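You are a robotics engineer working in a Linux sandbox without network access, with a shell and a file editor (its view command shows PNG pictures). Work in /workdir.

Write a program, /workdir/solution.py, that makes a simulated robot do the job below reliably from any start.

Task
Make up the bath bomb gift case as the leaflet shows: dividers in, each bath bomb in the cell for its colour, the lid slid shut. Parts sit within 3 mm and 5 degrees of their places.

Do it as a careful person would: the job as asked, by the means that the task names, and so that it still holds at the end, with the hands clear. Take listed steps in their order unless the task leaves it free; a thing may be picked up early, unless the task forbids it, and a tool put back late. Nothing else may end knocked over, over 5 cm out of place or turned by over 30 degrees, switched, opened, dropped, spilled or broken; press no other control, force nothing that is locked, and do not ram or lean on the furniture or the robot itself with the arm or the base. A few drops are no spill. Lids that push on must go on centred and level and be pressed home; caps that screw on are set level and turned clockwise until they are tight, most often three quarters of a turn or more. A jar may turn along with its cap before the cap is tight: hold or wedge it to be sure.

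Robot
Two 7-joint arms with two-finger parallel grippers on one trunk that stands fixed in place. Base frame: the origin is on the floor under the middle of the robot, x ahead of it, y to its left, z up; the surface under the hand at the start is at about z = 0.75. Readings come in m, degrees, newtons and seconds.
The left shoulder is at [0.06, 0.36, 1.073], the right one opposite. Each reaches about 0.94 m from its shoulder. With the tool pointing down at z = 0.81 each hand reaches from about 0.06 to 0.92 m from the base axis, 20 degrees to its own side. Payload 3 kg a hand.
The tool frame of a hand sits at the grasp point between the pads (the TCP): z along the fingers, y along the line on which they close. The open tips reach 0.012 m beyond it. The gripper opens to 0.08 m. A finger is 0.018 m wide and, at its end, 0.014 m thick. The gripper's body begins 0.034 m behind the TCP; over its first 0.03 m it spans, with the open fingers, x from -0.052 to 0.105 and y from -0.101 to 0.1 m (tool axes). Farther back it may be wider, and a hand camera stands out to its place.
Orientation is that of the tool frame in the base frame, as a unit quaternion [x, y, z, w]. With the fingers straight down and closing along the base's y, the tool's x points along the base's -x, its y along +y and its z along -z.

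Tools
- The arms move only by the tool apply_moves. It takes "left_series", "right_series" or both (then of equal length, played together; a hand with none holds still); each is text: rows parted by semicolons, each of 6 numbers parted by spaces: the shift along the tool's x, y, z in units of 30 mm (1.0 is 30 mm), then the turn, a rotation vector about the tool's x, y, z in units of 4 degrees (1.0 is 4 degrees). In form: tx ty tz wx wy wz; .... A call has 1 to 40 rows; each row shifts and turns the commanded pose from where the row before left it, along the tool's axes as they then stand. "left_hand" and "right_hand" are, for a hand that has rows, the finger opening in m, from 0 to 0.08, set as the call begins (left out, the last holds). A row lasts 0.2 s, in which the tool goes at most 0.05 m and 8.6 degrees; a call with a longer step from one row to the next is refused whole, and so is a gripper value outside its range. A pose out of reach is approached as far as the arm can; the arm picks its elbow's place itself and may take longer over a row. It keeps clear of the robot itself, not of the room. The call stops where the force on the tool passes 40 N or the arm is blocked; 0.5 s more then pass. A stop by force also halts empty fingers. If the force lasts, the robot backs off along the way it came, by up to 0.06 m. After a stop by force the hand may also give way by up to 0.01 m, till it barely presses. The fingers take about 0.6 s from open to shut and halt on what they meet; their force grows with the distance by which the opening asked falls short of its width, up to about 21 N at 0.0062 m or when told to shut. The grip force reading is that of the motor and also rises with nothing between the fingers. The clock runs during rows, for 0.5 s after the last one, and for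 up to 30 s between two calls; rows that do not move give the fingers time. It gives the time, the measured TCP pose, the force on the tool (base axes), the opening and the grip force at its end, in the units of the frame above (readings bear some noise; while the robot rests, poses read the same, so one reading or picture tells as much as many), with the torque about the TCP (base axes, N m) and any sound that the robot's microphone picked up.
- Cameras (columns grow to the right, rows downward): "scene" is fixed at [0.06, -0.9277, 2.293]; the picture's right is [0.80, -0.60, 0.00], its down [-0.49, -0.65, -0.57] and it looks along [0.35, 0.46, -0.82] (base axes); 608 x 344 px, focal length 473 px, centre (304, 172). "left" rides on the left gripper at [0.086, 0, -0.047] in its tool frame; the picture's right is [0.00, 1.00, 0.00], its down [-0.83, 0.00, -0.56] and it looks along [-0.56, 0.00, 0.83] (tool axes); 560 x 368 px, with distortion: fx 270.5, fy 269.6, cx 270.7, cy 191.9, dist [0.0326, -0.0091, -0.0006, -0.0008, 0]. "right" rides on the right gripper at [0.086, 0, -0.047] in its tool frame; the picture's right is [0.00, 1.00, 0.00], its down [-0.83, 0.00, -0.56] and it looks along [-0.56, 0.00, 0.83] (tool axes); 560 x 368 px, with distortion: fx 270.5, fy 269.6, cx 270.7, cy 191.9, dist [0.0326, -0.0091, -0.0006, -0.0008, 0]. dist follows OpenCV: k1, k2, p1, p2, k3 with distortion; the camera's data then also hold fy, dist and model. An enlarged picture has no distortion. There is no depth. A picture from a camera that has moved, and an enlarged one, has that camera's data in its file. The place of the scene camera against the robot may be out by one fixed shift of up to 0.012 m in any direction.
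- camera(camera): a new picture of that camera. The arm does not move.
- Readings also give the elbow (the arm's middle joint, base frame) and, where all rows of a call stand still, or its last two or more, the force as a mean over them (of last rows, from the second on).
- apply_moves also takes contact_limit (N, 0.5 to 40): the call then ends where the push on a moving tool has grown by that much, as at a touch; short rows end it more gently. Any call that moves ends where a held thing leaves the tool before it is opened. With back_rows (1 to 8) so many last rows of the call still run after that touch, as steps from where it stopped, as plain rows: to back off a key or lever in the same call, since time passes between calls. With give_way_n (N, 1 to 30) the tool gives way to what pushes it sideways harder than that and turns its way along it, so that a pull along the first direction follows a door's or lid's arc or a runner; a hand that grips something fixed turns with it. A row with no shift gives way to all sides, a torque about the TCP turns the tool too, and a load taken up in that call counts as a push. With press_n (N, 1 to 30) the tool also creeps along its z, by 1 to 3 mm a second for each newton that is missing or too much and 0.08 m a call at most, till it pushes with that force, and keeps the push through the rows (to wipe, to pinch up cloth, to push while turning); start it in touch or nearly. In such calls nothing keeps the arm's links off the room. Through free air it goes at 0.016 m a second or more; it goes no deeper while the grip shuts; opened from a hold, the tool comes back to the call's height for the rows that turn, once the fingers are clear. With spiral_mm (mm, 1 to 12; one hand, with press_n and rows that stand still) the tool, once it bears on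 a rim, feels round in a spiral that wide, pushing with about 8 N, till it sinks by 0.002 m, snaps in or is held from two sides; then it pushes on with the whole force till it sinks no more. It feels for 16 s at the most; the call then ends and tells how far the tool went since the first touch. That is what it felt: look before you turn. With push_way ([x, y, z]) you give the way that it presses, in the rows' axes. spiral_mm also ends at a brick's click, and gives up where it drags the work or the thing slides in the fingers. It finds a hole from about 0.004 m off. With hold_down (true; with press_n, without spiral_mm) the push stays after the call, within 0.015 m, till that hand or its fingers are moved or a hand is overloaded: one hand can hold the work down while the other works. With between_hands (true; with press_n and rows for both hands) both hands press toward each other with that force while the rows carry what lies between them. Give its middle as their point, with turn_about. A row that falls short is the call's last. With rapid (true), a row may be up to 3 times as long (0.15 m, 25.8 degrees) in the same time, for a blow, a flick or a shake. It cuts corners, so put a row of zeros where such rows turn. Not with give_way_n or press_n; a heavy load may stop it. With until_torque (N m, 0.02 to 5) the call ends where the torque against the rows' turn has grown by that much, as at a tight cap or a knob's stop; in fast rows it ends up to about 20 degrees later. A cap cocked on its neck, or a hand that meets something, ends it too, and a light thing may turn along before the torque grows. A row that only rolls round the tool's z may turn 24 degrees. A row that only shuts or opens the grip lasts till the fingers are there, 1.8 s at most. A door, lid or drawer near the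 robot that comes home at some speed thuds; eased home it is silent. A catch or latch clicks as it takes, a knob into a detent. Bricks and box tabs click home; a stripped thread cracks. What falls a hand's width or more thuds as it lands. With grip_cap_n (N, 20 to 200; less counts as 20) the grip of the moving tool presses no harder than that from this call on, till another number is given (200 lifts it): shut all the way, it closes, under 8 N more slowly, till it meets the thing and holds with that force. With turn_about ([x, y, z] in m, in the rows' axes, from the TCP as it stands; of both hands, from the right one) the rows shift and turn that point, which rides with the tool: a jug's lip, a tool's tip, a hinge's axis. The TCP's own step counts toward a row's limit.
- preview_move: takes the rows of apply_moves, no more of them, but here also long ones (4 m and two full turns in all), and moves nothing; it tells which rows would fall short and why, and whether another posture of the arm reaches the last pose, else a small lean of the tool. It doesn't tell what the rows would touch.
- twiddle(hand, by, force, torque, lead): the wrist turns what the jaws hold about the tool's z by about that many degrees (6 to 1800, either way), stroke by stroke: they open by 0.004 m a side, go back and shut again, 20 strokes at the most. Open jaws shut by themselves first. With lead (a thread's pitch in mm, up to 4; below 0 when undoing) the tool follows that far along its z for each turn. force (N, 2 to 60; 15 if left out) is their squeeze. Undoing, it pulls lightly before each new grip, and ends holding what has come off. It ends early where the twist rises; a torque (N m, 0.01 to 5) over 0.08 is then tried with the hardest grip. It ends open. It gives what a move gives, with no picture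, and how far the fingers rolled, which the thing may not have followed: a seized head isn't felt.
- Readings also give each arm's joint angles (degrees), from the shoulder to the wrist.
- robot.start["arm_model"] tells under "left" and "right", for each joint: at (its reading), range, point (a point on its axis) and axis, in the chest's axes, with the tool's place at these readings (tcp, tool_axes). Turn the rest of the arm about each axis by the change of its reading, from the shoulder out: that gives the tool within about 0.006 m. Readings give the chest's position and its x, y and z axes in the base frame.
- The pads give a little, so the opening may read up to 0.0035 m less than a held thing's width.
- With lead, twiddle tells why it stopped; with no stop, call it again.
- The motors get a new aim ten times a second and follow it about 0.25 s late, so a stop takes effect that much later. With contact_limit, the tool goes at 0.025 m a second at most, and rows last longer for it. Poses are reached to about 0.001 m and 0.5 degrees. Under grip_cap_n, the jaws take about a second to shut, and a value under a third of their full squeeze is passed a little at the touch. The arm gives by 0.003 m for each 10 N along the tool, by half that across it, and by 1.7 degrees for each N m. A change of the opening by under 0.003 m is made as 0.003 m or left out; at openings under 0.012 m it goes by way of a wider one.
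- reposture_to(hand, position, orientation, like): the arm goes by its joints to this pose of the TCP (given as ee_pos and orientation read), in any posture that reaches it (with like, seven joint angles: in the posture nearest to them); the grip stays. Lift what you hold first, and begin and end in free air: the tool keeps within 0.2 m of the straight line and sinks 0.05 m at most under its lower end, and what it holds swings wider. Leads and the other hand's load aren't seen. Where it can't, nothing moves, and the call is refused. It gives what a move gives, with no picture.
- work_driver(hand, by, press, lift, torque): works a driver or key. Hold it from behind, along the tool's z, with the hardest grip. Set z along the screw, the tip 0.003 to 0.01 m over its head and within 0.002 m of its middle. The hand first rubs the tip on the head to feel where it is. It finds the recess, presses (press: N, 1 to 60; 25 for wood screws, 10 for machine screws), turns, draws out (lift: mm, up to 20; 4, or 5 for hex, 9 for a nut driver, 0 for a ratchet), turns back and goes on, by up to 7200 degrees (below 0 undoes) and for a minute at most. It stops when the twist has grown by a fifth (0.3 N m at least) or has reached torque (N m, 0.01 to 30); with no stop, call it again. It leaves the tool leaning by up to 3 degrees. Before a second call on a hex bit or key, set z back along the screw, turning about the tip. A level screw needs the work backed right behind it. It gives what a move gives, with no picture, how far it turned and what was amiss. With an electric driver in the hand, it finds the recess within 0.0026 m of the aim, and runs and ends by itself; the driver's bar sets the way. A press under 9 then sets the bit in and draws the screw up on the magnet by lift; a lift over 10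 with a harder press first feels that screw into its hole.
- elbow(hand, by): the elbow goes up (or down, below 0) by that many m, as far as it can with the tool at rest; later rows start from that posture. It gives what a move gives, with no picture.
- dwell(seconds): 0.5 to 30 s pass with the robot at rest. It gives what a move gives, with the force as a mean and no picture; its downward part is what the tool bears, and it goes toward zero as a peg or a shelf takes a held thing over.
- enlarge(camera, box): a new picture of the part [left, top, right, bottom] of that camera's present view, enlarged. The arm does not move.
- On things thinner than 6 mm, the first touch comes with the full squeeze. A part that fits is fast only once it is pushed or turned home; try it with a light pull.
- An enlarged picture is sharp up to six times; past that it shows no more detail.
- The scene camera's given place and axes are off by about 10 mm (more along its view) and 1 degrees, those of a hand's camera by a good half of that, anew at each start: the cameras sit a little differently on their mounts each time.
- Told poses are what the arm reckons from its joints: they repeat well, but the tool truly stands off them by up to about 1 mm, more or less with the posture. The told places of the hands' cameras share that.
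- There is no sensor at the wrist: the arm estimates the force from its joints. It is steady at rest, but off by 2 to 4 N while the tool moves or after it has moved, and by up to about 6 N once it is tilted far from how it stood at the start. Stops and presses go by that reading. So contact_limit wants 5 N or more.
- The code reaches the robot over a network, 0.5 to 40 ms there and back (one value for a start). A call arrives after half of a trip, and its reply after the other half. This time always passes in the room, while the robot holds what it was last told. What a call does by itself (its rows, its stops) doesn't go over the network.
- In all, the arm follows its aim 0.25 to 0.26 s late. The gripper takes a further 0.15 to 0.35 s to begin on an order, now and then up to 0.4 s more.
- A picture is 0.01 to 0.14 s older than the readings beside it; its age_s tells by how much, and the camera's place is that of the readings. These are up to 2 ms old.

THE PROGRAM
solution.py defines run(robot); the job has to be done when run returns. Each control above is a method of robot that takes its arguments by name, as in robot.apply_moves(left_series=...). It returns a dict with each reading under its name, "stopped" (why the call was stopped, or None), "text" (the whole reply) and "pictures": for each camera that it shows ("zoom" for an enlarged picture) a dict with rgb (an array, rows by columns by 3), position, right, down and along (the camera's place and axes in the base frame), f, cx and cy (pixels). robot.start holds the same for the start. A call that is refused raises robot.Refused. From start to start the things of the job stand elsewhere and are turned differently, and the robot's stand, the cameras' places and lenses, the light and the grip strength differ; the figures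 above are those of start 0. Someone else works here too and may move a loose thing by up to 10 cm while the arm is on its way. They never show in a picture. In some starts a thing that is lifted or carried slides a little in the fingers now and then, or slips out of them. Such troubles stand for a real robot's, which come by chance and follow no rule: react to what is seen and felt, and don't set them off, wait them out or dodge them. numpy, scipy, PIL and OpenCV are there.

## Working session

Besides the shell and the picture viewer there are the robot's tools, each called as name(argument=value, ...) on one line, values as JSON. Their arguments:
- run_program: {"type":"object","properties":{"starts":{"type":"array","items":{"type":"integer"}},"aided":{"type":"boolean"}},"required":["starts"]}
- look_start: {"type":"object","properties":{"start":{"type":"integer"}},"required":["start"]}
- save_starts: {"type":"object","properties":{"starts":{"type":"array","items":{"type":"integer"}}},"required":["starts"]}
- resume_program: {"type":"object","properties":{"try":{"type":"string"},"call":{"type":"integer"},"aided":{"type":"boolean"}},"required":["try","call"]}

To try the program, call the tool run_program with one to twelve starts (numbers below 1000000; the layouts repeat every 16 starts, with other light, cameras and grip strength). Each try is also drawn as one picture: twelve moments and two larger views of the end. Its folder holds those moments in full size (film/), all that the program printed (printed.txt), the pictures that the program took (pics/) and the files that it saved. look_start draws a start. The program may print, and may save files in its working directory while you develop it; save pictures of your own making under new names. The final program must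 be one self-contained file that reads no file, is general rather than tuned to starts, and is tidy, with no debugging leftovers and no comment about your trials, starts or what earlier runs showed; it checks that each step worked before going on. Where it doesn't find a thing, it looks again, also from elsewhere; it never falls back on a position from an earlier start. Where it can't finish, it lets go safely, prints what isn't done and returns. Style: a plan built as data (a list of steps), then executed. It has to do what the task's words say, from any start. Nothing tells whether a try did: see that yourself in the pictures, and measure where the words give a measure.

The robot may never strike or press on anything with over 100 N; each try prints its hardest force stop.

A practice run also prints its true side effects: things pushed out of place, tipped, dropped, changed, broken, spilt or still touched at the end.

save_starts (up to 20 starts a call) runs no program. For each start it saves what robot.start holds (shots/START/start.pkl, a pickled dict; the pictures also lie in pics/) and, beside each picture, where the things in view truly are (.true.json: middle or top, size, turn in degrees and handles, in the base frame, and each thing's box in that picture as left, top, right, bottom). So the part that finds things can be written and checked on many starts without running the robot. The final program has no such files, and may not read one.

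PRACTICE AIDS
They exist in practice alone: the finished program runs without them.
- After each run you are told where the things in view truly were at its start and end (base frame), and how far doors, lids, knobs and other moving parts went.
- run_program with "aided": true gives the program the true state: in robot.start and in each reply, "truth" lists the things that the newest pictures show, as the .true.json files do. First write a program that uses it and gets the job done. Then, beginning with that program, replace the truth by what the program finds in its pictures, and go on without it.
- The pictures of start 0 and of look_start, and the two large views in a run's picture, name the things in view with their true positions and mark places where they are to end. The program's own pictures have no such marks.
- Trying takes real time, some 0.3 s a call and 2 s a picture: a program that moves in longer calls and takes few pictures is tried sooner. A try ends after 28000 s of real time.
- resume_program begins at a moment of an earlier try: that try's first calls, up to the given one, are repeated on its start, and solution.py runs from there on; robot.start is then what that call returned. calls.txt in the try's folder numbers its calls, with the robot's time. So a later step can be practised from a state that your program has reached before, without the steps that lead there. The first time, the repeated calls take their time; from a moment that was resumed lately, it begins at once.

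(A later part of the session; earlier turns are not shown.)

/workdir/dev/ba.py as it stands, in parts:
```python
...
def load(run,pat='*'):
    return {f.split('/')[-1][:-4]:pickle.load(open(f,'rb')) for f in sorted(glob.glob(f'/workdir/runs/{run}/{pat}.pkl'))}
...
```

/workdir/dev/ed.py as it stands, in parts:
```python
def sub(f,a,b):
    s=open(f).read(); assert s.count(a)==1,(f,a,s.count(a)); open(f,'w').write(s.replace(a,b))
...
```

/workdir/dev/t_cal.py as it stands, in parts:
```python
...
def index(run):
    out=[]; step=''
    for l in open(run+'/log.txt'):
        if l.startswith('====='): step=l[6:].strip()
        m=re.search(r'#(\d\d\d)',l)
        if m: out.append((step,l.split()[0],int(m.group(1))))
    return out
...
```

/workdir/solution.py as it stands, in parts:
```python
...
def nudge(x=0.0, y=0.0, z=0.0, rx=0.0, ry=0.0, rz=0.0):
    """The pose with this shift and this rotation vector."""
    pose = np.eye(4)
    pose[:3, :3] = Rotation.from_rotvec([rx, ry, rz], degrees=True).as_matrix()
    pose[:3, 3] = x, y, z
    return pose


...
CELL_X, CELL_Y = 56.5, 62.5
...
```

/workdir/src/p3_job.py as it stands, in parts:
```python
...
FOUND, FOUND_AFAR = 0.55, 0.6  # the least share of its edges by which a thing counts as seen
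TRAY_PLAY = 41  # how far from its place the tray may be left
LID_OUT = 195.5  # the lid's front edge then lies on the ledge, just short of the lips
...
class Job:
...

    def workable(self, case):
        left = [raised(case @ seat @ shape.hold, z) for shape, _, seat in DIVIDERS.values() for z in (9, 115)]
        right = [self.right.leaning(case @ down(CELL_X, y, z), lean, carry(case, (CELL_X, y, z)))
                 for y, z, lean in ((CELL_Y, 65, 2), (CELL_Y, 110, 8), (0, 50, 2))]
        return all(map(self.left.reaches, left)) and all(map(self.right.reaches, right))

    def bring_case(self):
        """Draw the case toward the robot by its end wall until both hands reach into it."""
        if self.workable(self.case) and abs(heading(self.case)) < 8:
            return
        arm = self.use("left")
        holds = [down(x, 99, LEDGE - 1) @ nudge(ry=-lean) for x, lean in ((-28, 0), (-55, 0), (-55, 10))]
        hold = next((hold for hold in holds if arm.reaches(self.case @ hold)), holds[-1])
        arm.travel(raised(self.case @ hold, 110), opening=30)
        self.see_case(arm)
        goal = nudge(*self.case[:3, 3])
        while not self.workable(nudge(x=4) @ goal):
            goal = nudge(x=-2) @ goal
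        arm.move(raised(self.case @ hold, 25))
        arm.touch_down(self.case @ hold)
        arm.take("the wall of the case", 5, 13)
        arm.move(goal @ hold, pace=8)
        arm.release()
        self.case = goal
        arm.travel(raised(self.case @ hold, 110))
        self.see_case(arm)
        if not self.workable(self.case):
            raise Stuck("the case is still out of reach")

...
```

View /workdir/v/a.png

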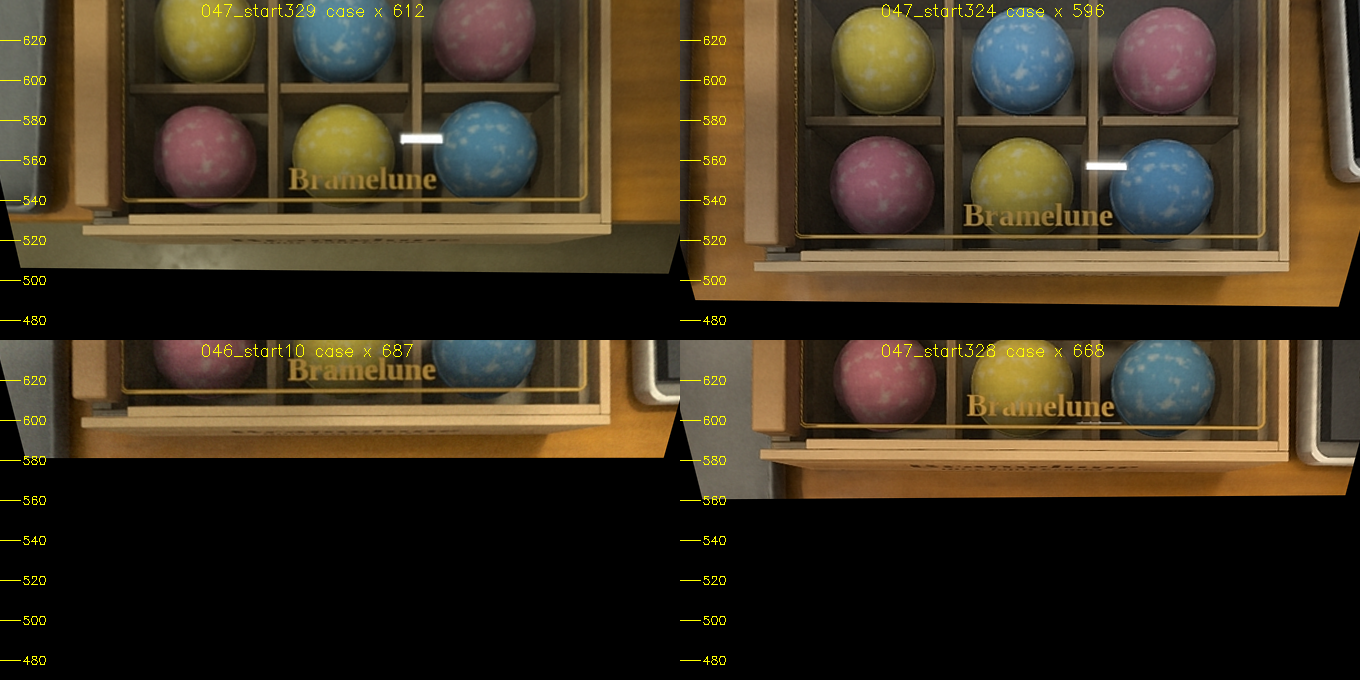

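```bash
cd /workdir && python3 - <<'EOF'
exec(open('/workdir/dev/ed.py').read())
sub(p3,'''    def workable(self, case):
        left =''','''    def workable(self, case, most=8):
        """Whether both hands reach into the case there, the right one leaning this much at most to set a bomb."""
        left =''')
sub(p3,"((CELL_Y, 65, 2), (CELL_Y, 110, 8), (0, 50, 2))","((CELL_Y, 65, most), (CELL_Y, 110, 8), (0, 50, 4))")
sub(p3,'''        while not self.workable(nudge(x=4) @ goal):
''','''        while not self.workable(nudge(x=4) @ goal, 2 if self.case_home[0, 3] - goal[0, 3] < CASE_PLAY else 8):
''')
sub(p3,'''TRAY_PLAY = 41''','''CASE_PLAY = 110  # how far the case may be drawn toward the table's edge just so that the bombs go in upright
TRAY_PLAY = 41''')
EOF
sed -n '/def workable/,/still out of reach/p' src/p3_job.py; dev/build.sh final && awk 'length>120' solution.py | wc -l; python3 - <<'EOF'
import pickle,json,types
G={}; exec(open('/workdir/solution.py').read(),G); nudge=G['nudge']; out=[]
for s in range(16):
    st=pickle.load(open(f'/workdir/shots/{s}/start.pkl','rb'))
    job=G['Job'](types.SimpleNamespace(start=st,Refused=Exception))
    c=[t for t in json.load(open(f'/workdir/shots/{s}/pics/000_scene.true.json'))['things'] if 'case' in t['name']][0]
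    x,y=c['centre'][0]*1e3,c['centre'][1]*1e3
    if job.workable(nudge(x,y,750,rz=c['yaw']+90)): out.append((s,0,round(x))); continue
    g=nudge(x,y,750)
    while not job.workable(nudge(x=4)@g, 2 if x-g[0,3]<G['CASE_PLAY'] else 8): g=nudge(x=-2)@g
    out.append((s,round(x-g[0,3]),round(g[0,3])))
print(out)
EOF
cp solution.py dev/final_candidate_2.py
```

```text
    def workable(self, case, most=8):
        """Whether both hands reach into the case there, the right one leaning this much at most to set a bomb."""
        left = [raised(case @ seat @ shape.hold, z) for shape, _, seat in DIVIDERS.values() for z in (9, 115)]
        right = [self.right.leaning(case @ down(CELL_X, y, z), lean, carry(case, (CELL_X, y, z)))
                 for y, z, lean in ((CELL_Y, 65, most), (CELL_Y, 110, 8), (0, 50, 4))]
        return all(map(self.left.reaches, left)) and all(map(self.right.reaches, right))

    def bring_case(self):
        """Draw the case toward the robot by its end wall until both hands reach into it."""
        if self.workable(self.case) and abs(heading(self.case)) < 8:
            return
        arm = self.use("left")
        holds = [down(x, 99, LEDGE - 1) @ nudge(ry=-lean) for x, lean in ((-28, 0), (-55, 0), (-55, 10))]
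        hold = next((hold for hold in holds if arm.reaches(self.case @ hold)), holds[-1])
        arm.travel(raised(self.case @ hold, 110), opening=30)
        self.see_case(arm)
        goal = nudge(*self.case[:3, 3])
        while not self.workable(nudge(x=4) @ goal, 2 if self.case_home[0, 3] - goal[0, 3] < CASE_PLAY else 8):
            goal = nudge(x=-2) @ goal
        arm.move(raised(self.case @ hold, 25))
        arm.touch_down(self.case @ hold)
        arm.take("the wall of the case", 5, 13)
        arm.move(goal @ hold, pace=8)
        arm.release()
        self.case = goal
        arm.travel(raised(self.case @ hold, 110))
        self.see_case(arm)
        if not self.workable(self.case):
            raise Stuck("the case is still out of reach")
1241 solution.py
0
[(0, 78, 675), (1, 50, 612), (2, 92, 668), (3, 54, 646), (4, 110, 617), (5, 86, 638), (6, 0, 595), (7, 92, 632), (8, 110, 671), (9, 122, 639), (10, 114, 688), (11, 0, 596), (12, 62, 645), (13, 0, 590), (14, 48, 684), (15, 22, 688)]
```

run_program(starts=[412,413,414,415,425,420,424,426,417,418,419,421])

```text
start 412: the program ran to its end; ended at 516 s after 381 calls; force stops 0; side effects: none; picture: runs/049_start412/film.png
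truly, at the start (base frame, m): wooden gift case middle [0.707, 0.049, 0.781], turned -93.0 degrees; long divider middle [0.769, 0.315, 0.77], turned -90.0 degrees; short divider middle [0.825, 0.315, 0.77], turned -90.0 degrees; long divider middle [0.741, 0.315, 0.77], turned -90.0 degrees; short divider middle [0.797, 0.315, 0.77], turned -90.0 degrees; pink bath bomb middle [0.587, -0.125, 0.78], turned -90.0 degrees; pink bath bomb middle [0.587, -0.191, 0.78], turned -90.0 degrees; yellow bath bomb middle [0.587, -0.257, 0.78], turned -90.0 degrees; blue bath bomb middle [0.653, -0.125, 0.78], turned -90.0 degrees; yellow bath bomb middle [0.718, -0.37, 0.772], turned 145.0 degrees; pink bath bomb middle [0.619, -0.344, 0.772], turned 100.0 degrees; blue bath bomb middle [0.719, -0.125, 0.78], turned -90.0 degrees; blue bath bomb middle [0.719, -0.191, 0.78], turned -90.0 degrees; yellow bath bomb middle [0.719, -0.257, 0.78], turned -90.0 degrees; sliding lid middle [0.625, 0.317, 0.782], turned -90.0 degrees; grey kit tray middle [0.685, 0.315, 0.761], turned -90.0 degrees
truly, at the end (base frame, m): wooden gift case middle [0.647, 0.049, 0.781], turned -90.0 degrees; long divider middle [0.619, 0.049, 0.771], turned -90.0 degrees; short divider middle [0.647, 0.08, 0.771], turned 0.0 degrees; long divider middle [0.675, 0.048, 0.771], turned -90.0 degrees; short divider middle [0.647, 0.018, 0.771], turned 0.0 degrees; pink bath bomb middle [0.704, 0.049, 0.777], turned -65.0 degrees; pink bath bomb middle [0.591, 0.111, 0.777], turned -60.0 degrees; yellow bath bomb middle [0.648, 0.111, 0.777], turned -91.0 degrees; blue bath bomb middle [0.647, 0.048, 0.777], turned -91.0 degrees; yellow bath bomb middle [0.705, -0.014, 0.777], turned 144.0 degrees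; pink bath bomb middle [0.648, -0.014, 0.777], turned 99.0 degrees; blue bath bomb middle [0.704, 0.111, 0.777], turned -91.0 degrees; blue bath bomb middle [0.591, -0.014, 0.777], turned -90.0 degrees; yellow bath bomb middle [0.592, 0.048, 0.777], turned -91.0 degrees; sliding lid middle [0.646, 0.05, 0.813], turned -90.0 degrees; grey kit tray middle [0.651, 0.315, 0.761], turned -90.0 degrees

start 413: the program ran to its end; ended at 517 s after 402 calls; force stops 0; side effects: none; picture: runs/049_start413/film.png
truly, at the start (base frame, m): wooden gift case middle [0.59, 0.109, 0.781], turned -89.0 degrees; long divider middle [0.665, 0.368, 0.77], turned -89.0 degrees; short divider middle [0.721, 0.369, 0.77], turned -89.0 degrees; long divider middle [0.637, 0.367, 0.77], turned -89.0 degrees; short divider middle [0.693, 0.368, 0.77], turned -89.0 degrees; pink bath bomb middle [0.478, -0.07, 0.78], turned -88.0 degrees; pink bath bomb middle [0.48, -0.136, 0.78], turned -88.0 degrees; yellow bath bomb middle [0.482, -0.202, 0.78], turned -88.0 degrees; blue bath bomb middle [0.544, -0.068, 0.78], turned -88.0 degrees; yellow bath bomb middle [0.511, -0.302, 0.772], turned -73.0 degrees; pink bath bomb middle [0.548, -0.2, 0.78], turned -88.0 degrees; blue bath bomb middle [0.61, -0.066, 0.78], turned -88.0 degrees; blue bath bomb middle [0.612, -0.132, 0.78], turned -88.0 degrees; yellow bath bomb middle [0.608, -0.318, 0.772], turned -43.0 degrees; sliding lid middle [0.521, 0.367, 0.782], turned -89.0 degrees; white kit tray middle [0.546, -0.134, 0.759], turned -88.0 degrees
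truly, at the end (base frame, m): wooden gift case middle [0.59, 0.108, 0.781], turned -89.0 degrees; long divider middle [0.562, 0.108, 0.771], turned -89.0 degrees; short divider middle [0.59, 0.139, 0.771], turned 1.0 degrees; long divider middle [0.619, 0.108, 0.771], turned -89.0 degrees; short divider middle [0.59, 0.077, 0.771], turned 1.0 degrees; pink bath bomb middle [0.647, 0.108, 0.777], turned -57.0 degrees; pink bath bomb middle [0.533, 0.17, 0.777], turned -52.0 degrees; yellow bath bomb middle [0.588, 0.17, 0.777], turned -88.0 degrees; blue bath bomb middle [0.645, 0.172, 0.777], turned -88.0 degrees; yellow bath bomb middle [0.534, 0.107, 0.777], turned -72.0 degrees; pink bath bomb middle [0.592, 0.045, 0.777], turned -82.0 degrees; blue bath bomb middle [0.591, 0.108, 0.777], turned -118.0 degrees; blue bath bomb middle [0.534, 0.045, 0.777], turned -87.0 degrees; yellow bath bomb middle [0.648, 0.046, 0.777], turned -42.0 degrees; sliding lid middle [0.589, 0.11, 0.813], turned -89.0 degrees; grey kit tray middle [0.546, 0.366, 0.761], turned -88.0 degrees

start 414: the program ran to its end; ended at 528 s after 414 calls; force stops 0; side effects: none; picture: runs/049_start414/film.png
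truly, at the start (base frame, m): wooden gift case middle [0.732, -0.101, 0.781], turned -98.0 degrees; long divider middle [0.766, 0.183, 0.77], turned -88.0 degrees; short divider middle [0.822, 0.184, 0.77], turned -88.0 degrees; long divider middle [0.738, 0.182, 0.77], turned -88.0 degrees; short divider middle [0.794, 0.183, 0.77], turned -88.0 degrees; pink bath bomb middle [0.565, -0.306, 0.78], turned -92.0 degrees; pink bath bomb middle [0.562, -0.372, 0.78], turned -92.0 degrees; yellow bath bomb middle [0.56, -0.438, 0.78], turned -92.0 degrees; blue bath bomb middle [0.631, -0.309, 0.78], turned -92.0 degrees; yellow bath bomb middle [0.667, -0.571, 0.772], turned -166.0 degrees; pink bath bomb middle [0.626, -0.44, 0.78], turned -92.0 degrees; blue bath bomb middle [0.697, -0.311, 0.78], turned -92.0 degrees; blue bath bomb middle [0.694, -0.377, 0.78], turned -92.0 degrees; yellow bath bomb middle [0.692, -0.443, 0.78], turned -92.0 degrees; sliding lid middle [0.622, 0.181, 0.782], turned -88.0 degrees; white kit tray middle [0.628, -0.374, 0.759], turned -92.0 degrees
truly, at the end (base frame, m): wooden gift case middle [0.591, -0.102, 0.781], turned -90.0 degrees; long divider middle [0.563, -0.102, 0.771], turned -90.0 degrees; short divider middle [0.591, -0.071, 0.771], turned 0.0 degrees; long divider middle [0.62, -0.102, 0.771], turned -90.0 degrees; short divider middle [0.591, -0.133, 0.771], turned 0.0 degrees; pink bath bomb middle [0.648, -0.102, 0.777], turned -122.0 degrees; pink bath bomb middle [0.535, -0.039, 0.777], turned -123.0 degrees; yellow bath bomb middle [0.592, -0.04, 0.777], turned -92.0 degrees; blue bath bomb middle [0.593, -0.102, 0.777], turned -92.0 degrees; yellow bath bomb middle [0.649, -0.164, 0.777], turned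 -166.0 degrees; pink bath bomb middle [0.591, -0.165, 0.777], turned -92.0 degrees; blue bath bomb middle [0.649, -0.04, 0.777], turned -62.0 degrees; blue bath bomb middle [0.535, -0.165, 0.777], turned -117.0 degrees; yellow bath bomb middle [0.535, -0.102, 0.777], turned -92.0 degrees; sliding lid middle [0.592, -0.101, 0.813], turned -90.0 degrees; white kit tray middle [0.63, -0.373, 0.759], turned -92.0 degrees
bring the case within reach: the case is not where it was

start 415: the program ran to its end; ended at 522 s after 391 calls; force stops 0; side effects: none; picture: runs/049_start415/film.png
truly, at the start (base frame, m): wooden gift case middle [0.71, -0.096, 0.781], turned -93.0 degrees; long divider middle [0.768, 0.197, 0.77], turned -87.0 degrees; short divider middle [0.824, 0.201, 0.77], turned -87.0 degrees; long divider middle [0.74, 0.196, 0.77], turned -87.0 degrees; short divider middle [0.796, 0.199, 0.77], turned -87.0 degrees; pink bath bomb middle [0.562, -0.279, 0.78], turned -86.0 degrees; pink bath bomb middle [0.567, -0.345, 0.78], turned -86.0 degrees; yellow bath bomb middle [0.572, -0.411, 0.78], turned -86.0 degrees; blue bath bomb middle [0.628, -0.274, 0.78], turned -86.0 degrees; yellow bath bomb middle [0.619, -0.504, 0.772], turned 127.0 degrees; pink bath bomb middle [0.638, -0.405, 0.78], turned -86.0 degrees; blue bath bomb middle [0.694, -0.269, 0.78], turned -86.0 degrees; blue bath bomb middle [0.699, -0.335, 0.78], turned -86.0 degrees; yellow bath bomb middle [0.749, -0.509, 0.772], turned -70.0 degrees; sliding lid middle [0.624, 0.191, 0.782], turned -87.0 degrees; white kit tray middle [0.633, -0.34, 0.759], turned -86.0 degrees
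truly, at the end (base frame, m): wooden gift case middle [0.689, -0.095, 0.781], turned -90.0 degrees; long divider middle [0.661, -0.095, 0.771], turned -90.0 degrees; short divider middle [0.689, -0.063, 0.771], turned 0.0 degrees; long divider middle [0.718, -0.095, 0.771], turned -90.0 degrees; short divider middle [0.689, -0.126, 0.771], turned 0.0 degrees; pink bath bomb middle [0.746, -0.094, 0.777], turned -60.0 degrees; pink bath bomb middle [0.633, -0.032, 0.777], turned -55.0 degrees; yellow bath bomb middle [0.689, -0.033, 0.777], turned -85.0 degrees; blue bath bomb middle [0.746, -0.032, 0.777], turned -85.0 degrees; yellow bath bomb middle [0.633, -0.095, 0.777], turned 127.0 degrees; pink bath bomb middle [0.69, -0.157, 0.777], turned -80.0 degrees; blue bath bomb middle [0.689, -0.095, 0.777], turned -60.0 degrees; blue bath bomb middle [0.632, -0.157, 0.777], turned -85.0 degrees; yellow bath bomb middle [0.748, -0.157, 0.777], turned -70.0 degrees; sliding lid middle [0.689, -0.093, 0.813], turned -90.0 degrees; white kit tray middle [0.633, -0.336, 0.759], turned -86.0 degrees

start 425: the program ran to its end; ended at 546 s after 413 calls; force stops 0; side effects: none; picture: runs/049_start425/film.png
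truly, at the start (base frame, m): wooden gift case middle [0.761, 0.091, 0.781], turned -84.0 degrees; long divider middle [0.815, 0.35, 0.77], turned -92.0 degrees; short divider middle [0.871, 0.348, 0.77], turned -92.0 degrees; long divider middle [0.787, 0.351, 0.77], turned -92.0 degrees; short divider middle [0.843, 0.349, 0.77], turned -92.0 degrees; pink bath bomb middle [0.625, -0.13, 0.78], turned -85.0 degrees; pink bath bomb middle [0.631, -0.195, 0.78], turned -85.0 degrees; yellow bath bomb middle [0.637, -0.261, 0.78], turned -85.0 degrees; blue bath bomb middle [0.691, -0.124, 0.78], turned -85.0 degrees; yellow bath bomb middle [0.697, -0.189, 0.78], turned -85.0 degrees; pink bath bomb middle [0.703, -0.255, 0.78], turned -85.0 degrees; blue bath bomb middle [0.757, -0.118, 0.78], turned -85.0 degrees; blue bath bomb middle [0.763, -0.184, 0.78], turned -85.0 degrees; yellow bath bomb middle [0.708, -0.367, 0.772], turned 83.0 degrees; sliding lid middle [0.671, 0.358, 0.782], turned -92.0 degrees; grey kit tray middle [0.731, 0.353, 0.761], turned -92.0 degrees
truly, at the end (base frame, m): wooden gift case middle [0.64, 0.089, 0.781], turned -90.0 degrees; long divider middle [0.611, 0.089, 0.771], turned -90.0 degrees; short divider middle [0.639, 0.121, 0.771], turned 0.0 degrees; long divider middle [0.668, 0.089, 0.771], turned -89.0 degrees; short divider middle [0.64, 0.058, 0.771], turned 0.0 degrees; pink bath bomb middle [0.696, 0.09, 0.777], turned -60.0 degrees; pink bath bomb middle [0.582, 0.151, 0.777], turned -60.0 degrees; yellow bath bomb middle [0.583, 0.089, 0.777], turned -85.0 degrees; blue bath bomb middle [0.639, 0.089, 0.777], turned -65.0 degrees; yellow bath bomb middle [0.639, 0.152, 0.777], turned -85.0 degrees; pink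 bath bomb middle [0.639, 0.027, 0.777], turned -59.0 degrees; blue bath bomb middle [0.697, 0.152, 0.777], turned -69.0 degrees; blue bath bomb middle [0.584, 0.026, 0.777], turned -85.0 degrees; yellow bath bomb middle [0.698, 0.027, 0.777], turned 83.0 degrees; sliding lid middle [0.639, 0.091, 0.813], turned -90.0 degrees; grey kit tray middle [0.696, 0.353, 0.761], turned -92.0 degrees

start 420: the program ran to its end; ended at 518 s after 383 calls; force stops 0; side effects: none; picture: runs/049_start420/film.png
truly, at the start (base frame, m): wooden gift case middle [0.727, 0.113, 0.781], turned -105.0 degrees; long divider middle [0.776, 0.397, 0.77], turned -91.0 degrees; short divider middle [0.832, 0.396, 0.77], turned -91.0 degrees; long divider middle [0.748, 0.398, 0.77], turned -91.0 degrees; short divider middle [0.804, 0.396, 0.77], turned -91.0 degrees; pink bath bomb middle [0.591, -0.081, 0.78], turned -87.0 degrees; pink bath bomb middle [0.595, -0.147, 0.78], turned -87.0 degrees; yellow bath bomb middle [0.599, -0.212, 0.78], turned -87.0 degrees; blue bath bomb middle [0.657, -0.077, 0.78], turned -87.0 degrees; yellow bath bomb middle [0.629, -0.312, 0.772], turned 105.0 degrees; pink bath bomb middle [0.665, -0.208, 0.78], turned -87.0 degrees; blue bath bomb middle [0.723, -0.073, 0.78], turned -87.0 degrees; blue bath bomb middle [0.727, -0.139, 0.78], turned -87.0 degrees; yellow bath bomb middle [0.748, -0.31, 0.772], turned -159.0 degrees; sliding lid middle [0.632, 0.403, 0.782], turned -91.0 degrees; grey kit tray middle [0.692, 0.399, 0.761], turned -91.0 degrees
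truly, at the end (base frame, m): wooden gift case middle [0.613, 0.113, 0.781], turned -89.0 degrees; long divider middle [0.585, 0.114, 0.771], turned -89.0 degrees; short divider middle [0.613, 0.145, 0.771], turned 1.0 degrees; long divider middle [0.642, 0.114, 0.771], turned -89.0 degrees; short divider middle [0.614, 0.082, 0.771], turned 1.0 degrees; pink bath bomb middle [0.67, 0.113, 0.777], turned -61.0 degrees; pink bath bomb middle [0.557, 0.176, 0.777], turned -56.0 degrees; yellow bath bomb middle [0.612, 0.176, 0.777], turned -86.0 degrees; blue bath bomb middle [0.614, 0.114, 0.777], turned -86.0 degrees; yellow bath bomb middle [0.557, 0.113, 0.777], turned 106.0 degrees; pink bath bomb middle [0.615, 0.051, 0.777], turned -86.0 degrees; blue bath bomb middle [0.67, 0.176, 0.777], turned -61.0 degrees; blue bath bomb middle [0.557, 0.051, 0.777], turned -86.0 degrees; yellow bath bomb middle [0.67, 0.052, 0.777], turned -158.0 degrees; sliding lid middle [0.613, 0.115, 0.813], turned -89.0 degrees; grey kit tray middle [0.657, 0.399, 0.761], turned -91.0 degrees

start 424: the program ran to its end; ended at 499 s after 355 calls; force stops 0; side effects: none; picture: runs/049_start424/film.png
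truly, at the start (base frame, m): wooden gift case middle [0.781, 0.014, 0.781], turned -90.0 degrees; long divider middle [0.817, 0.261, 0.77], turned -89.0 degrees; short divider middle [0.873, 0.262, 0.77], turned -89.0 degrees; long divider middle [0.789, 0.26, 0.77], turned -89.0 degrees; short divider middle [0.845, 0.261, 0.77], turned -89.0 degrees; pink bath bomb middle [0.619, -0.164, 0.78], turned -91.0 degrees; pink bath bomb middle [0.618, -0.23, 0.78], turned -91.0 degrees; yellow bath bomb middle [0.618, -0.296, 0.78], turned -91.0 degrees; blue bath bomb middle [0.685, -0.164, 0.78], turned -91.0 degrees; yellow bath bomb middle [0.68, -0.418, 0.772], turned -125.0 degrees; pink bath bomb middle [0.797, -0.415, 0.772], turned 44.0 degrees; blue bath bomb middle [0.751, -0.165, 0.78], turned -91.0 degrees; blue bath bomb middle [0.75, -0.231, 0.78], turned -91.0 degrees; yellow bath bomb middle [0.75, -0.297, 0.78], turned -91.0 degrees; sliding lid middle [0.673, 0.261, 0.782], turned -89.0 degrees; white kit tray middle [0.684, -0.23, 0.759], turned -91.0 degrees
truly, at the end (base frame, m): wooden gift case middle [0.672, 0.012, 0.781], turned -89.0 degrees; long divider middle [0.644, 0.012, 0.771], turned -89.0 degrees; short divider middle [0.672, 0.043, 0.771], turned 1.0 degrees; long divider middle [0.701, 0.012, 0.771], turned -89.0 degrees; short divider middle [0.673, -0.019, 0.771], turned 1.0 degrees; pink bath bomb middle [0.729, 0.013, 0.777], turned -115.0 degrees; pink bath bomb middle [0.615, 0.074, 0.777], turned -120.0 degrees; yellow bath bomb middle [0.673, 0.074, 0.777], turned -90.0 degrees; blue bath bomb middle [0.673, 0.012, 0.777], turned -90.0 degrees; yellow bath bomb middle [0.73, -0.05, 0.777], turned -124.0 degrees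; pink bath bomb middle [0.674, -0.05, 0.777], turned 45.0 degrees; blue bath bomb middle [0.729, 0.075, 0.777], turned -59.0 degrees; blue bath bomb middle [0.617, -0.051, 0.777], turned -60.0 degrees; yellow bath bomb middle [0.616, 0.011, 0.777], turned -90.0 degrees; sliding lid middle [0.672, 0.013, 0.813], turned -89.0 degrees; grey kit tray middle [0.697, 0.259, 0.761], turned -88.0 degrees

start 426: the program ran to its end; ended at 544 s after 403 calls; force stops 0; side effects: none; picture: runs/049_start426/film.png
truly, at the start (base frame, m): wooden gift case middle [0.802, -0.096, 0.781], turned -92.0 degrees; long divider middle [0.869, 0.165, 0.77], turned -90.0 degrees; short divider middle [0.925, 0.165, 0.77], turned -90.0 degrees; long divider middle [0.841, 0.165, 0.77], turned -90.0 degrees; short divider middle [0.897, 0.165, 0.77], turned -90.0 degrees; pink bath bomb middle [0.648, -0.281, 0.78], turned -89.0 degrees; pink bath bomb middle [0.649, -0.347, 0.78], turned -89.0 degrees; yellow bath bomb middle [0.651, -0.413, 0.78], turned -89.0 degrees; blue bath bomb middle [0.714, -0.28, 0.78], turned -89.0 degrees; yellow bath bomb middle [0.715, -0.346, 0.78], turned -89.0 degrees; pink bath bomb middle [0.725, -0.493, 0.772], turned -154.0 degrees; blue bath bomb middle [0.78, -0.278, 0.78], turned -89.0 degrees; blue bath bomb middle [0.781, -0.344, 0.78], turned -89.0 degrees; yellow bath bomb middle [0.849, -0.512, 0.772], turned 169.0 degrees; sliding lid middle [0.725, 0.168, 0.782], turned -90.0 degrees; white kit tray middle [0.715, -0.346, 0.759], turned -89.0 degrees
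truly, at the end (base frame, m): wooden gift case middle [0.688, -0.095, 0.781], turned -90.0 degrees; long divider middle [0.66, -0.095, 0.771], turned -90.0 degrees; short divider middle [0.688, -0.063, 0.771], turned 0.0 degrees; long divider middle [0.716, -0.095, 0.771], turned -90.0 degrees; short divider middle [0.688, -0.126, 0.771], turned 0.0 degrees; pink bath bomb middle [0.745, -0.095, 0.777], turned -138.0 degrees; pink bath bomb middle [0.631, -0.033, 0.777], turned -58.0 degrees; yellow bath bomb middle [0.631, -0.096, 0.777], turned -88.0 degrees; blue bath bomb middle [0.688, -0.094, 0.777], turned -148.0 degrees; yellow bath bomb middle [0.688, -0.032, 0.777], turned -88.0 degrees; pink bath bomb middle [0.689, -0.157, 0.777], turned -154.0 degrees; blue bath bomb middle [0.745, -0.032, 0.777], turned -58.0 degrees; blue bath bomb middle [0.631, -0.157, 0.777], turned -88.0 degrees; yellow bath bomb middle [0.745, -0.157, 0.777], turned 169.0 degrees; sliding lid middle [0.688, -0.094, 0.813], turned -90.0 degrees; white kit tray middle [0.715, -0.343, 0.759], turned -89.0 degrees

start 417: the program ran to its end; ended at 527 s after 392 calls; force stops 0; side effects: none; picture: runs/049_start417/film.png
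truly, at the start (base frame, m): wooden gift case middle [0.662, 0.092, 0.781], turned -92.0 degrees; long divider middle [0.716, 0.358, 0.77], turned -93.0 degrees; short divider middle [0.771, 0.355, 0.77], turned -93.0 degrees; long divider middle [0.688, 0.359, 0.77], turned -93.0 degrees; short divider middle [0.743, 0.357, 0.77], turned -93.0 degrees; pink bath bomb middle [0.513, -0.076, 0.78], turned -92.0 degrees; pink bath bomb middle [0.511, -0.142, 0.78], turned -92.0 degrees; yellow bath bomb middle [0.508, -0.208, 0.78], turned -92.0 degrees; blue bath bomb middle [0.579, -0.078, 0.78], turned -92.0 degrees; yellow bath bomb middle [0.576, -0.144, 0.78], turned -92.0 degrees; pink bath bomb middle [0.567, -0.289, 0.772], turned -28.0 degrees; blue bath bomb middle [0.645, -0.081, 0.78], turned -92.0 degrees; blue bath bomb middle [0.642, -0.147, 0.78], turned -92.0 degrees; yellow bath bomb middle [0.64, -0.213, 0.78], turned -92.0 degrees; sliding lid middle [0.572, 0.367, 0.782], turned -93.0 degrees; white kit tray middle [0.576, -0.144, 0.759], turned -92.0 degrees
truly, at the end (base frame, m): wooden gift case middle [0.613, 0.092, 0.781], turned -90.0 degrees; long divider middle [0.584, 0.092, 0.771], turned -90.0 degrees; short divider middle [0.612, 0.123, 0.771], turned 0.0 degrees; long divider middle [0.641, 0.092, 0.771], turned -90.0 degrees; short divider middle [0.613, 0.061, 0.771], turned 0.0 degrees; pink bath bomb middle [0.67, 0.092, 0.777], turned -117.0 degrees; pink bath bomb middle [0.556, 0.155, 0.777], turned -128.0 degrees; yellow bath bomb middle [0.669, 0.03, 0.777], turned -92.0 degrees; blue bath bomb middle [0.612, 0.092, 0.777], turned -117.0 degrees; yellow bath bomb middle [0.612, 0.155, 0.777], turned -93.0 degrees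; pink bath bomb middle [0.612, 0.03, 0.777], turned -29.0 degrees; blue bath bomb middle [0.669, 0.154, 0.777], turned -118.0 degrees; blue bath bomb middle [0.557, 0.03, 0.777], turned -118.0 degrees; yellow bath bomb middle [0.555, 0.092, 0.777], turned -92.0 degrees; sliding lid middle [0.612, 0.094, 0.813], turned -90.0 degrees; grey kit tray middle [0.597, 0.362, 0.761], turned -92.0 degrees

start 418: the program ran to its end; ended at 493 s after 365 calls; force stops 0; side effects: none; picture: runs/049_start418/film.png
truly, at the start (base frame, m): wooden gift case middle [0.76, 0.016, 0.781], turned -88.0 degrees; long divider middle [0.769, 0.265, 0.77], turned -90.0 degrees; short divider middle [0.825, 0.265, 0.77], turned -90.0 degrees; long divider middle [0.741, 0.265, 0.77], turned -90.0 degrees; short divider middle [0.797, 0.265, 0.77], turned -90.0 degrees; pink bath bomb middle [0.603, -0.179, 0.78], turned -89.0 degrees; pink bath bomb middle [0.605, -0.245, 0.78], turned -89.0 degrees; yellow bath bomb middle [0.606, -0.31, 0.78], turned -89.0 degrees; blue bath bomb middle [0.669, -0.177, 0.78], turned -89.0 degrees; yellow bath bomb middle [0.616, -0.412, 0.772], turned 32.0 degrees; pink bath bomb middle [0.734, -0.409, 0.772], turned -75.0 degrees; blue bath bomb middle [0.735, -0.175, 0.78], turned -89.0 degrees; blue bath bomb middle [0.737, -0.241, 0.78], turned -89.0 degrees; yellow bath bomb middle [0.738, -0.307, 0.78], turned -89.0 degrees; sliding lid middle [0.625, 0.267, 0.782], turned -90.0 degrees; white kit tray middle [0.671, -0.243, 0.759], turned -89.0 degrees
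truly, at the end (base frame, m): wooden gift case middle [0.668, 0.016, 0.781], turned -90.0 degrees; long divider middle [0.639, 0.016, 0.771], turned -90.0 degrees; short divider middle [0.667, 0.048, 0.771], turned 0.0 degrees; long divider middle [0.696, 0.016, 0.771], turned -90.0 degrees; short divider middle [0.668, -0.015, 0.771], turned 0.0 degrees; pink bath bomb middle [0.725, 0.017, 0.777], turned -124.0 degrees; pink bath bomb middle [0.611, 0.079, 0.777], turned -58.0 degrees; yellow bath bomb middle [0.612, 0.016, 0.777], turned -88.0 degrees; blue bath bomb middle [0.668, 0.016, 0.777], turned -88.0 degrees; yellow bath bomb middle [0.726, -0.045, 0.777], turned 32.0 degrees; pink bath bomb middle [0.668, -0.045, 0.777], turned -75.0 degrees; blue bath bomb middle [0.724, 0.079, 0.777], turned -53.0 degrees; blue bath bomb middle [0.612, -0.046, 0.777], turned -63.0 degrees; yellow bath bomb middle [0.667, 0.079, 0.777], turned -89.0 degrees; sliding lid middle [0.668, 0.018, 0.813], turned -90.0 degrees; grey kit tray middle [0.65, 0.265, 0.761], turned -90.0 degrees

start 419: the program ran to its end; ended at 538 s after 412 calls; force stops 0; side effects: none; picture: runs/049_start419/film.png
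truly, at the start (base frame, m): wooden gift case middle [0.7, 0.05, 0.781], turned -90.0 degrees; long divider middle [0.763, 0.339, 0.77], turned -81.0 degrees; short divider middle [0.818, 0.348, 0.77], turned -81.0 degrees; long divider middle [0.735, 0.334, 0.77], turned -81.0 degrees; short divider middle [0.791, 0.343, 0.77], turned -81.0 degrees; pink bath bomb middle [0.562, -0.115, 0.78], turned -95.0 degrees; pink bath bomb middle [0.556, -0.181, 0.78], turned -95.0 degrees; yellow bath bomb middle [0.549, -0.247, 0.78], turned -95.0 degrees; blue bath bomb middle [0.627, -0.121, 0.78], turned -95.0 degrees; yellow bath bomb middle [0.621, -0.187, 0.78], turned -95.0 degrees; pink bath bomb middle [0.618, -0.338, 0.772], turned -9.0 degrees; blue bath bomb middle [0.693, -0.128, 0.78], turned -95.0 degrees; blue bath bomb middle [0.687, -0.193, 0.78], turned -95.0 degrees; yellow bath bomb middle [0.681, -0.259, 0.78], turned -95.0 degrees; sliding lid middle [0.621, 0.318, 0.782], turned -81.0 degrees; white kit tray middle [0.621, -0.187, 0.759], turned -95.0 degrees
truly, at the end (base frame, m): wooden gift case middle [0.647, 0.051, 0.781], turned -89.0 degrees; long divider middle [0.619, 0.051, 0.771], turned -89.0 degrees; short divider middle [0.647, 0.083, 0.771], turned 1.0 degrees; long divider middle [0.676, 0.052, 0.771], turned -89.0 degrees; short divider middle [0.648, 0.02, 0.771], turned 1.0 degrees; pink bath bomb middle [0.703, 0.051, 0.777], turned -120.0 degrees; pink bath bomb middle [0.59, 0.113, 0.777], turned -120.0 degrees; yellow bath bomb middle [0.704, -0.01, 0.777], turned -94.0 degrees; blue bath bomb middle [0.648, 0.051, 0.777], turned -115.0 degrees; yellow bath bomb middle [0.646, 0.114, 0.777], turned -94.0 degrees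; pink bath bomb middle [0.648, -0.011, 0.777], turned -8.0 degrees; blue bath bomb middle [0.703, 0.114, 0.777], turned -120.0 degrees; blue bath bomb middle [0.591, -0.013, 0.777], turned -120.0 degrees; yellow bath bomb middle [0.59, 0.05, 0.777], turned -94.0 degrees; sliding lid middle [0.647, 0.053, 0.813], turned -89.0 degrees; grey kit tray middle [0.647, 0.324, 0.761], turned -80.0 degrees

start 421: the program ran to its end; ended at 508 s after 380 calls; force stops 0; side effects: none; picture: runs/049_start421/film.png
truly, at the start (base frame, m): wooden gift case middle [0.724, 0.061, 0.781], turned -90.0 degrees; long divider middle [0.773, 0.333, 0.77], turned -88.0 degrees; short divider middle [0.829, 0.334, 0.77], turned -88.0 degrees; long divider middle [0.745, 0.332, 0.77], turned -88.0 degrees; short divider middle [0.801, 0.334, 0.77], turned -88.0 degrees; pink bath bomb middle [0.593, -0.12, 0.78], turned -94.0 degrees; pink bath bomb middle [0.589, -0.186, 0.78], turned -94.0 degrees; yellow bath bomb middle [0.585, -0.252, 0.78], turned -94.0 degrees; blue bath bomb middle [0.659, -0.124, 0.78], turned -94.0 degrees; yellow bath bomb middle [0.655, -0.19, 0.78], turned -94.0 degrees; pink bath bomb middle [0.715, -0.358, 0.772], turned -122.0 degrees; blue bath bomb middle [0.725, -0.128, 0.78], turned -94.0 degrees; blue bath bomb middle [0.72, -0.194, 0.78], turned -94.0 degrees; yellow bath bomb middle [0.716, -0.26, 0.78], turned -94.0 degrees; sliding lid middle [0.629, 0.331, 0.782], turned -88.0 degrees; white kit tray middle [0.655, -0.19, 0.759], turned -94.0 degrees
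truly, at the end (base frame, m): wooden gift case middle [0.638, 0.06, 0.781], turned -89.0 degrees; long divider middle [0.61, 0.06, 0.771], turned -89.0 degrees; short divider middle [0.637, 0.091, 0.771], turned 1.0 degrees; long divider middle [0.666, 0.06, 0.771], turned -89.0 degrees; short divider middle [0.639, 0.029, 0.771], turned 1.0 degrees; pink bath bomb middle [0.695, 0.061, 0.777], turned -147.0 degrees; pink bath bomb middle [0.582, 0.122, 0.777], turned -118.0 degrees; yellow bath bomb middle [0.582, 0.059, 0.777], turned -93.0 degrees; blue bath bomb middle [0.639, 0.06, 0.777], turned -154.0 degrees; yellow bath bomb middle [0.637, 0.123, 0.777], turned -92.0 degrees; pink bath bomb middle [0.639, -0.003, 0.777], turned -120.0 degrees; blue bath bomb middle [0.694, 0.123, 0.777], turned -63.0 degrees; blue bath bomb middle [0.582, -0.003, 0.777], turned -118.0 degrees; yellow bath bomb middle [0.696, -0.001, 0.777], turned -92.0 degrees; sliding lid middle [0.638, 0.061, 0.813], turned -89.0 degrees; grey kit tray middle [0.654, 0.33, 0.761], turned -88.0 degrees
```

```bash
cd /workdir && python3 - <<'EOF'
s=open('dev/check48.py').read()
D='''D={
412:((647,49,-90),[(619,49,-90),(647,80,0),(675,48,-90),(647,18,0)],[('p',704,49),('p',591,111),('y',648,111),('b',647,48),('y',705,-14),('p',648,-14),('b',704,111),('b',591,-14),('y',592,48)],(646,50,-90)),
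413:((590,108,-89),[(562,108,-89),(590,139,1),(619,108,-89),(590,77,1)],[('p',647,108),('p',533,170),('y',588,170),('b',645,172),('y',534,107),('p',592,45),('b',591,108),('b',534,45),('y',648,46)],(589,110,-89)),
414:((591,-102,-90),[(563,-102,-90),(591,-71,0),(620,-102,-90),(591,-133,0)],[('p',648,-102),('p',535,-39),('y',592,-40),('b',593,-102),('y',649,-164),('p',591,-165),('b',649,-40),('b',535,-165),('y',535,-102)],(592,-101,-90)),
415:((689,-95,-90),[(661,-95,-90),(689,-63,0),(718,-95,-90),(689,-126,0)],[('p',746,-94),('p',633,-32),('y',689,-33),('b',746,-32),('y',633,-95),('p',690,-157),('b',689,-95),('b',632,-157),('y',748,-157)],(689,-93,-90)),
425:((640,89,-90),[(611,89,-90),(639,121,0),(668,89,-89),(640,58,0)],[('p',696,90),('p',582,151),('y',583,89),('b',639,89),('y',639,152),('p',639,27),('b',697,152),('b',584,26),('y',698,27)],(639,91,-90)),
420:((613,113,-89),[(585,114,-89),(613,145,1),(642,114,-89),(614,82,1)],[('p',670,113),('p',557,176),('y',612,176),('b',614,114),('y',557,113),('p',615,51),('b',670,176),('b',557,51),('y',670,52)],(613,115,-89)),
424:((672,12,-89),[(644,12,-89),(672,43,1),(701,12,-89),(673,-19,1)],[('p',729,13),('p',615,74),('y',673,74),('b',673,12),('y',730,-50),('p',674,-50),('b',729,75),('b',617,-51),('y',616,11)],(672,13,-89)),
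426:((688,-95,-90),[(660,-95,-90),(688,-63,0),(716,-95,-90),(688,-126,0)],[('p',745,-95),('p',631,-33),('y',631,-96),('b',688,-94),('y',688,-32),('p',689,-157),('b',745,-32),('b',631,-157),('y',745,-157)],(688,-94,-90)),
417:((613,92,-90),[(584,92,-90),(612,123,0),(641,92,-90),(613,61,0)],[('p',670,92),('p',556,155),('y',669,30),('b',612,92),('y',612,155),('p',612,30),('b',669,154),('b',557,30),('y',555,92)],(612,94,-90)),
418:((668,16,-90),[(639,16,-90),(667,48,0),(696,16,-90),(668,-15,0)],[('p',725,17),('p',611,79),('y',612,16),('b',668,16),('y',726,-45),('p',668,-45),('b',724,79),('b',612,-46),('y',667,79)],(668,18,-90)),
419:((647,51,-89),[(619,51,-89),(647,83,1),(676,52,-89),(648,20,1)],[('p',703,51),('p',590,113),('y',704,-10),('b',648,51),('y',646,114),('p',648,-11),('b',703,114),('b',591,-13),('y',590,50)],(647,53,-89)),
421:((638,60,-89),[(610,60,-89),(637,91,1),(666,60,-89),(639,29,1)],[('p',695,61),('p',582,122),('y',582,59),('b',639,60),('y',637,123),('p',639,-3),('b',694,123),('b',582,-3),('y',696,-1)],(638,61,-89))}
'''
exec(s[:s.index('D={')]+D+s[s.index("C={'p'"):])
import glob,cv2,numpy as np
ims=[]
for n in D:
    P=sorted(glob.glob(f'runs/049_start{n}/pics/*.png'))
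    im=cv2.imread(P[-1] if n not in (426,) else P[-3])
    im=cv2.resize(im[::-1,::-1],(420,276)); cv2.putText(im,str(n),(4,18),0,0.6,(0,255,255),2); ims.append(im)
cv2.imwrite('v/a.png',np.vstack([np.hstack(ims[i:i+3]) for i in range(0,12,3)]))
EOF
cat runs/049_*/printed.txt; cmp solution.py runs/049_start421/solution.py && echo same; sed -n 1,40p runs/049_start414/calls.txt | cut -c1-130
```

```text
412 dividers 1.0 colours True bombs 1.8 lid [-1.  1.] turns 0
413 dividers 0.9 colours True bombs 1.1 lid [-1.  2.] turns 0
414 dividers 0.8 colours True bombs 2.0 lid [1. 1.] turns 0
415 dividers 0.8 colours True bombs 2.5 lid [0. 2.] turns 0
425 dividers 1.2 colours True bombs 1.6 lid [-1.  2.] turns 1
420 dividers 1.5 colours True bombs 2.2 lid [0. 2.] turns 0
424 dividers 0.9 colours True bombs 2.1 lid [0. 1.] turns 0
426 dividers 0.8 colours True bombs 1.1 lid [0. 1.] turns 0
417 dividers 1.0 colours True bombs 1.5 lid [-1.  2.] turns 0
418 dividers 1.2 colours True bombs 2.1 lid [0. 2.] turns 0
419 dividers 0.9 colours True bombs 1.1 lid [0. 2.] turns 0
421 dividers 0.6 colours True bombs 1.7 lid [0. 1.] turns 0
bring the case within reach: the case is not where it was
same
1 1.3 s apply_moves
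2 2.8 s apply_moves
3 2.8 s enlarge
4 8.7 s apply_moves
5 8.7 s enlarge
6 10.9 s apply_moves
7 10.9 s enlarge
8 13.1 s apply_moves
9 13.1 s enlarge
10 15.6 s apply_moves
11 15.6 s enlarge
12 18.7 s apply_moves
13 18.7 s enlarge
14 20.2 s apply_moves
15 21.9 s apply_moves
16 23.8 s apply_moves
17 26.1 s apply_moves
18 27.6 s apply_moves
19 28.9 s apply_moves
20 30.2 s apply_moves
21 30.2 s enlarge
22 32.7 s apply_moves
23 32.7 s enlarge
24 38.1 s apply_moves
25 41.1 s apply_moves
26 41.1 s enlarge
27 43.0 s apply_moves
28 43.0 s enlarge
29 45.2 s apply_moves
30 45.2 s enlarge
31 47.4 s apply_moves
32 47.4 s enlarge
33 50.5 s apply_moves
34 53.2 s apply_moves
35 53.2 s enlarge
36 54.2 s apply_moves
37 54.2 s enlarge
38 57.6 s apply_moves
39 57.6 s enlarge
40 59.4 s apply_moves
```

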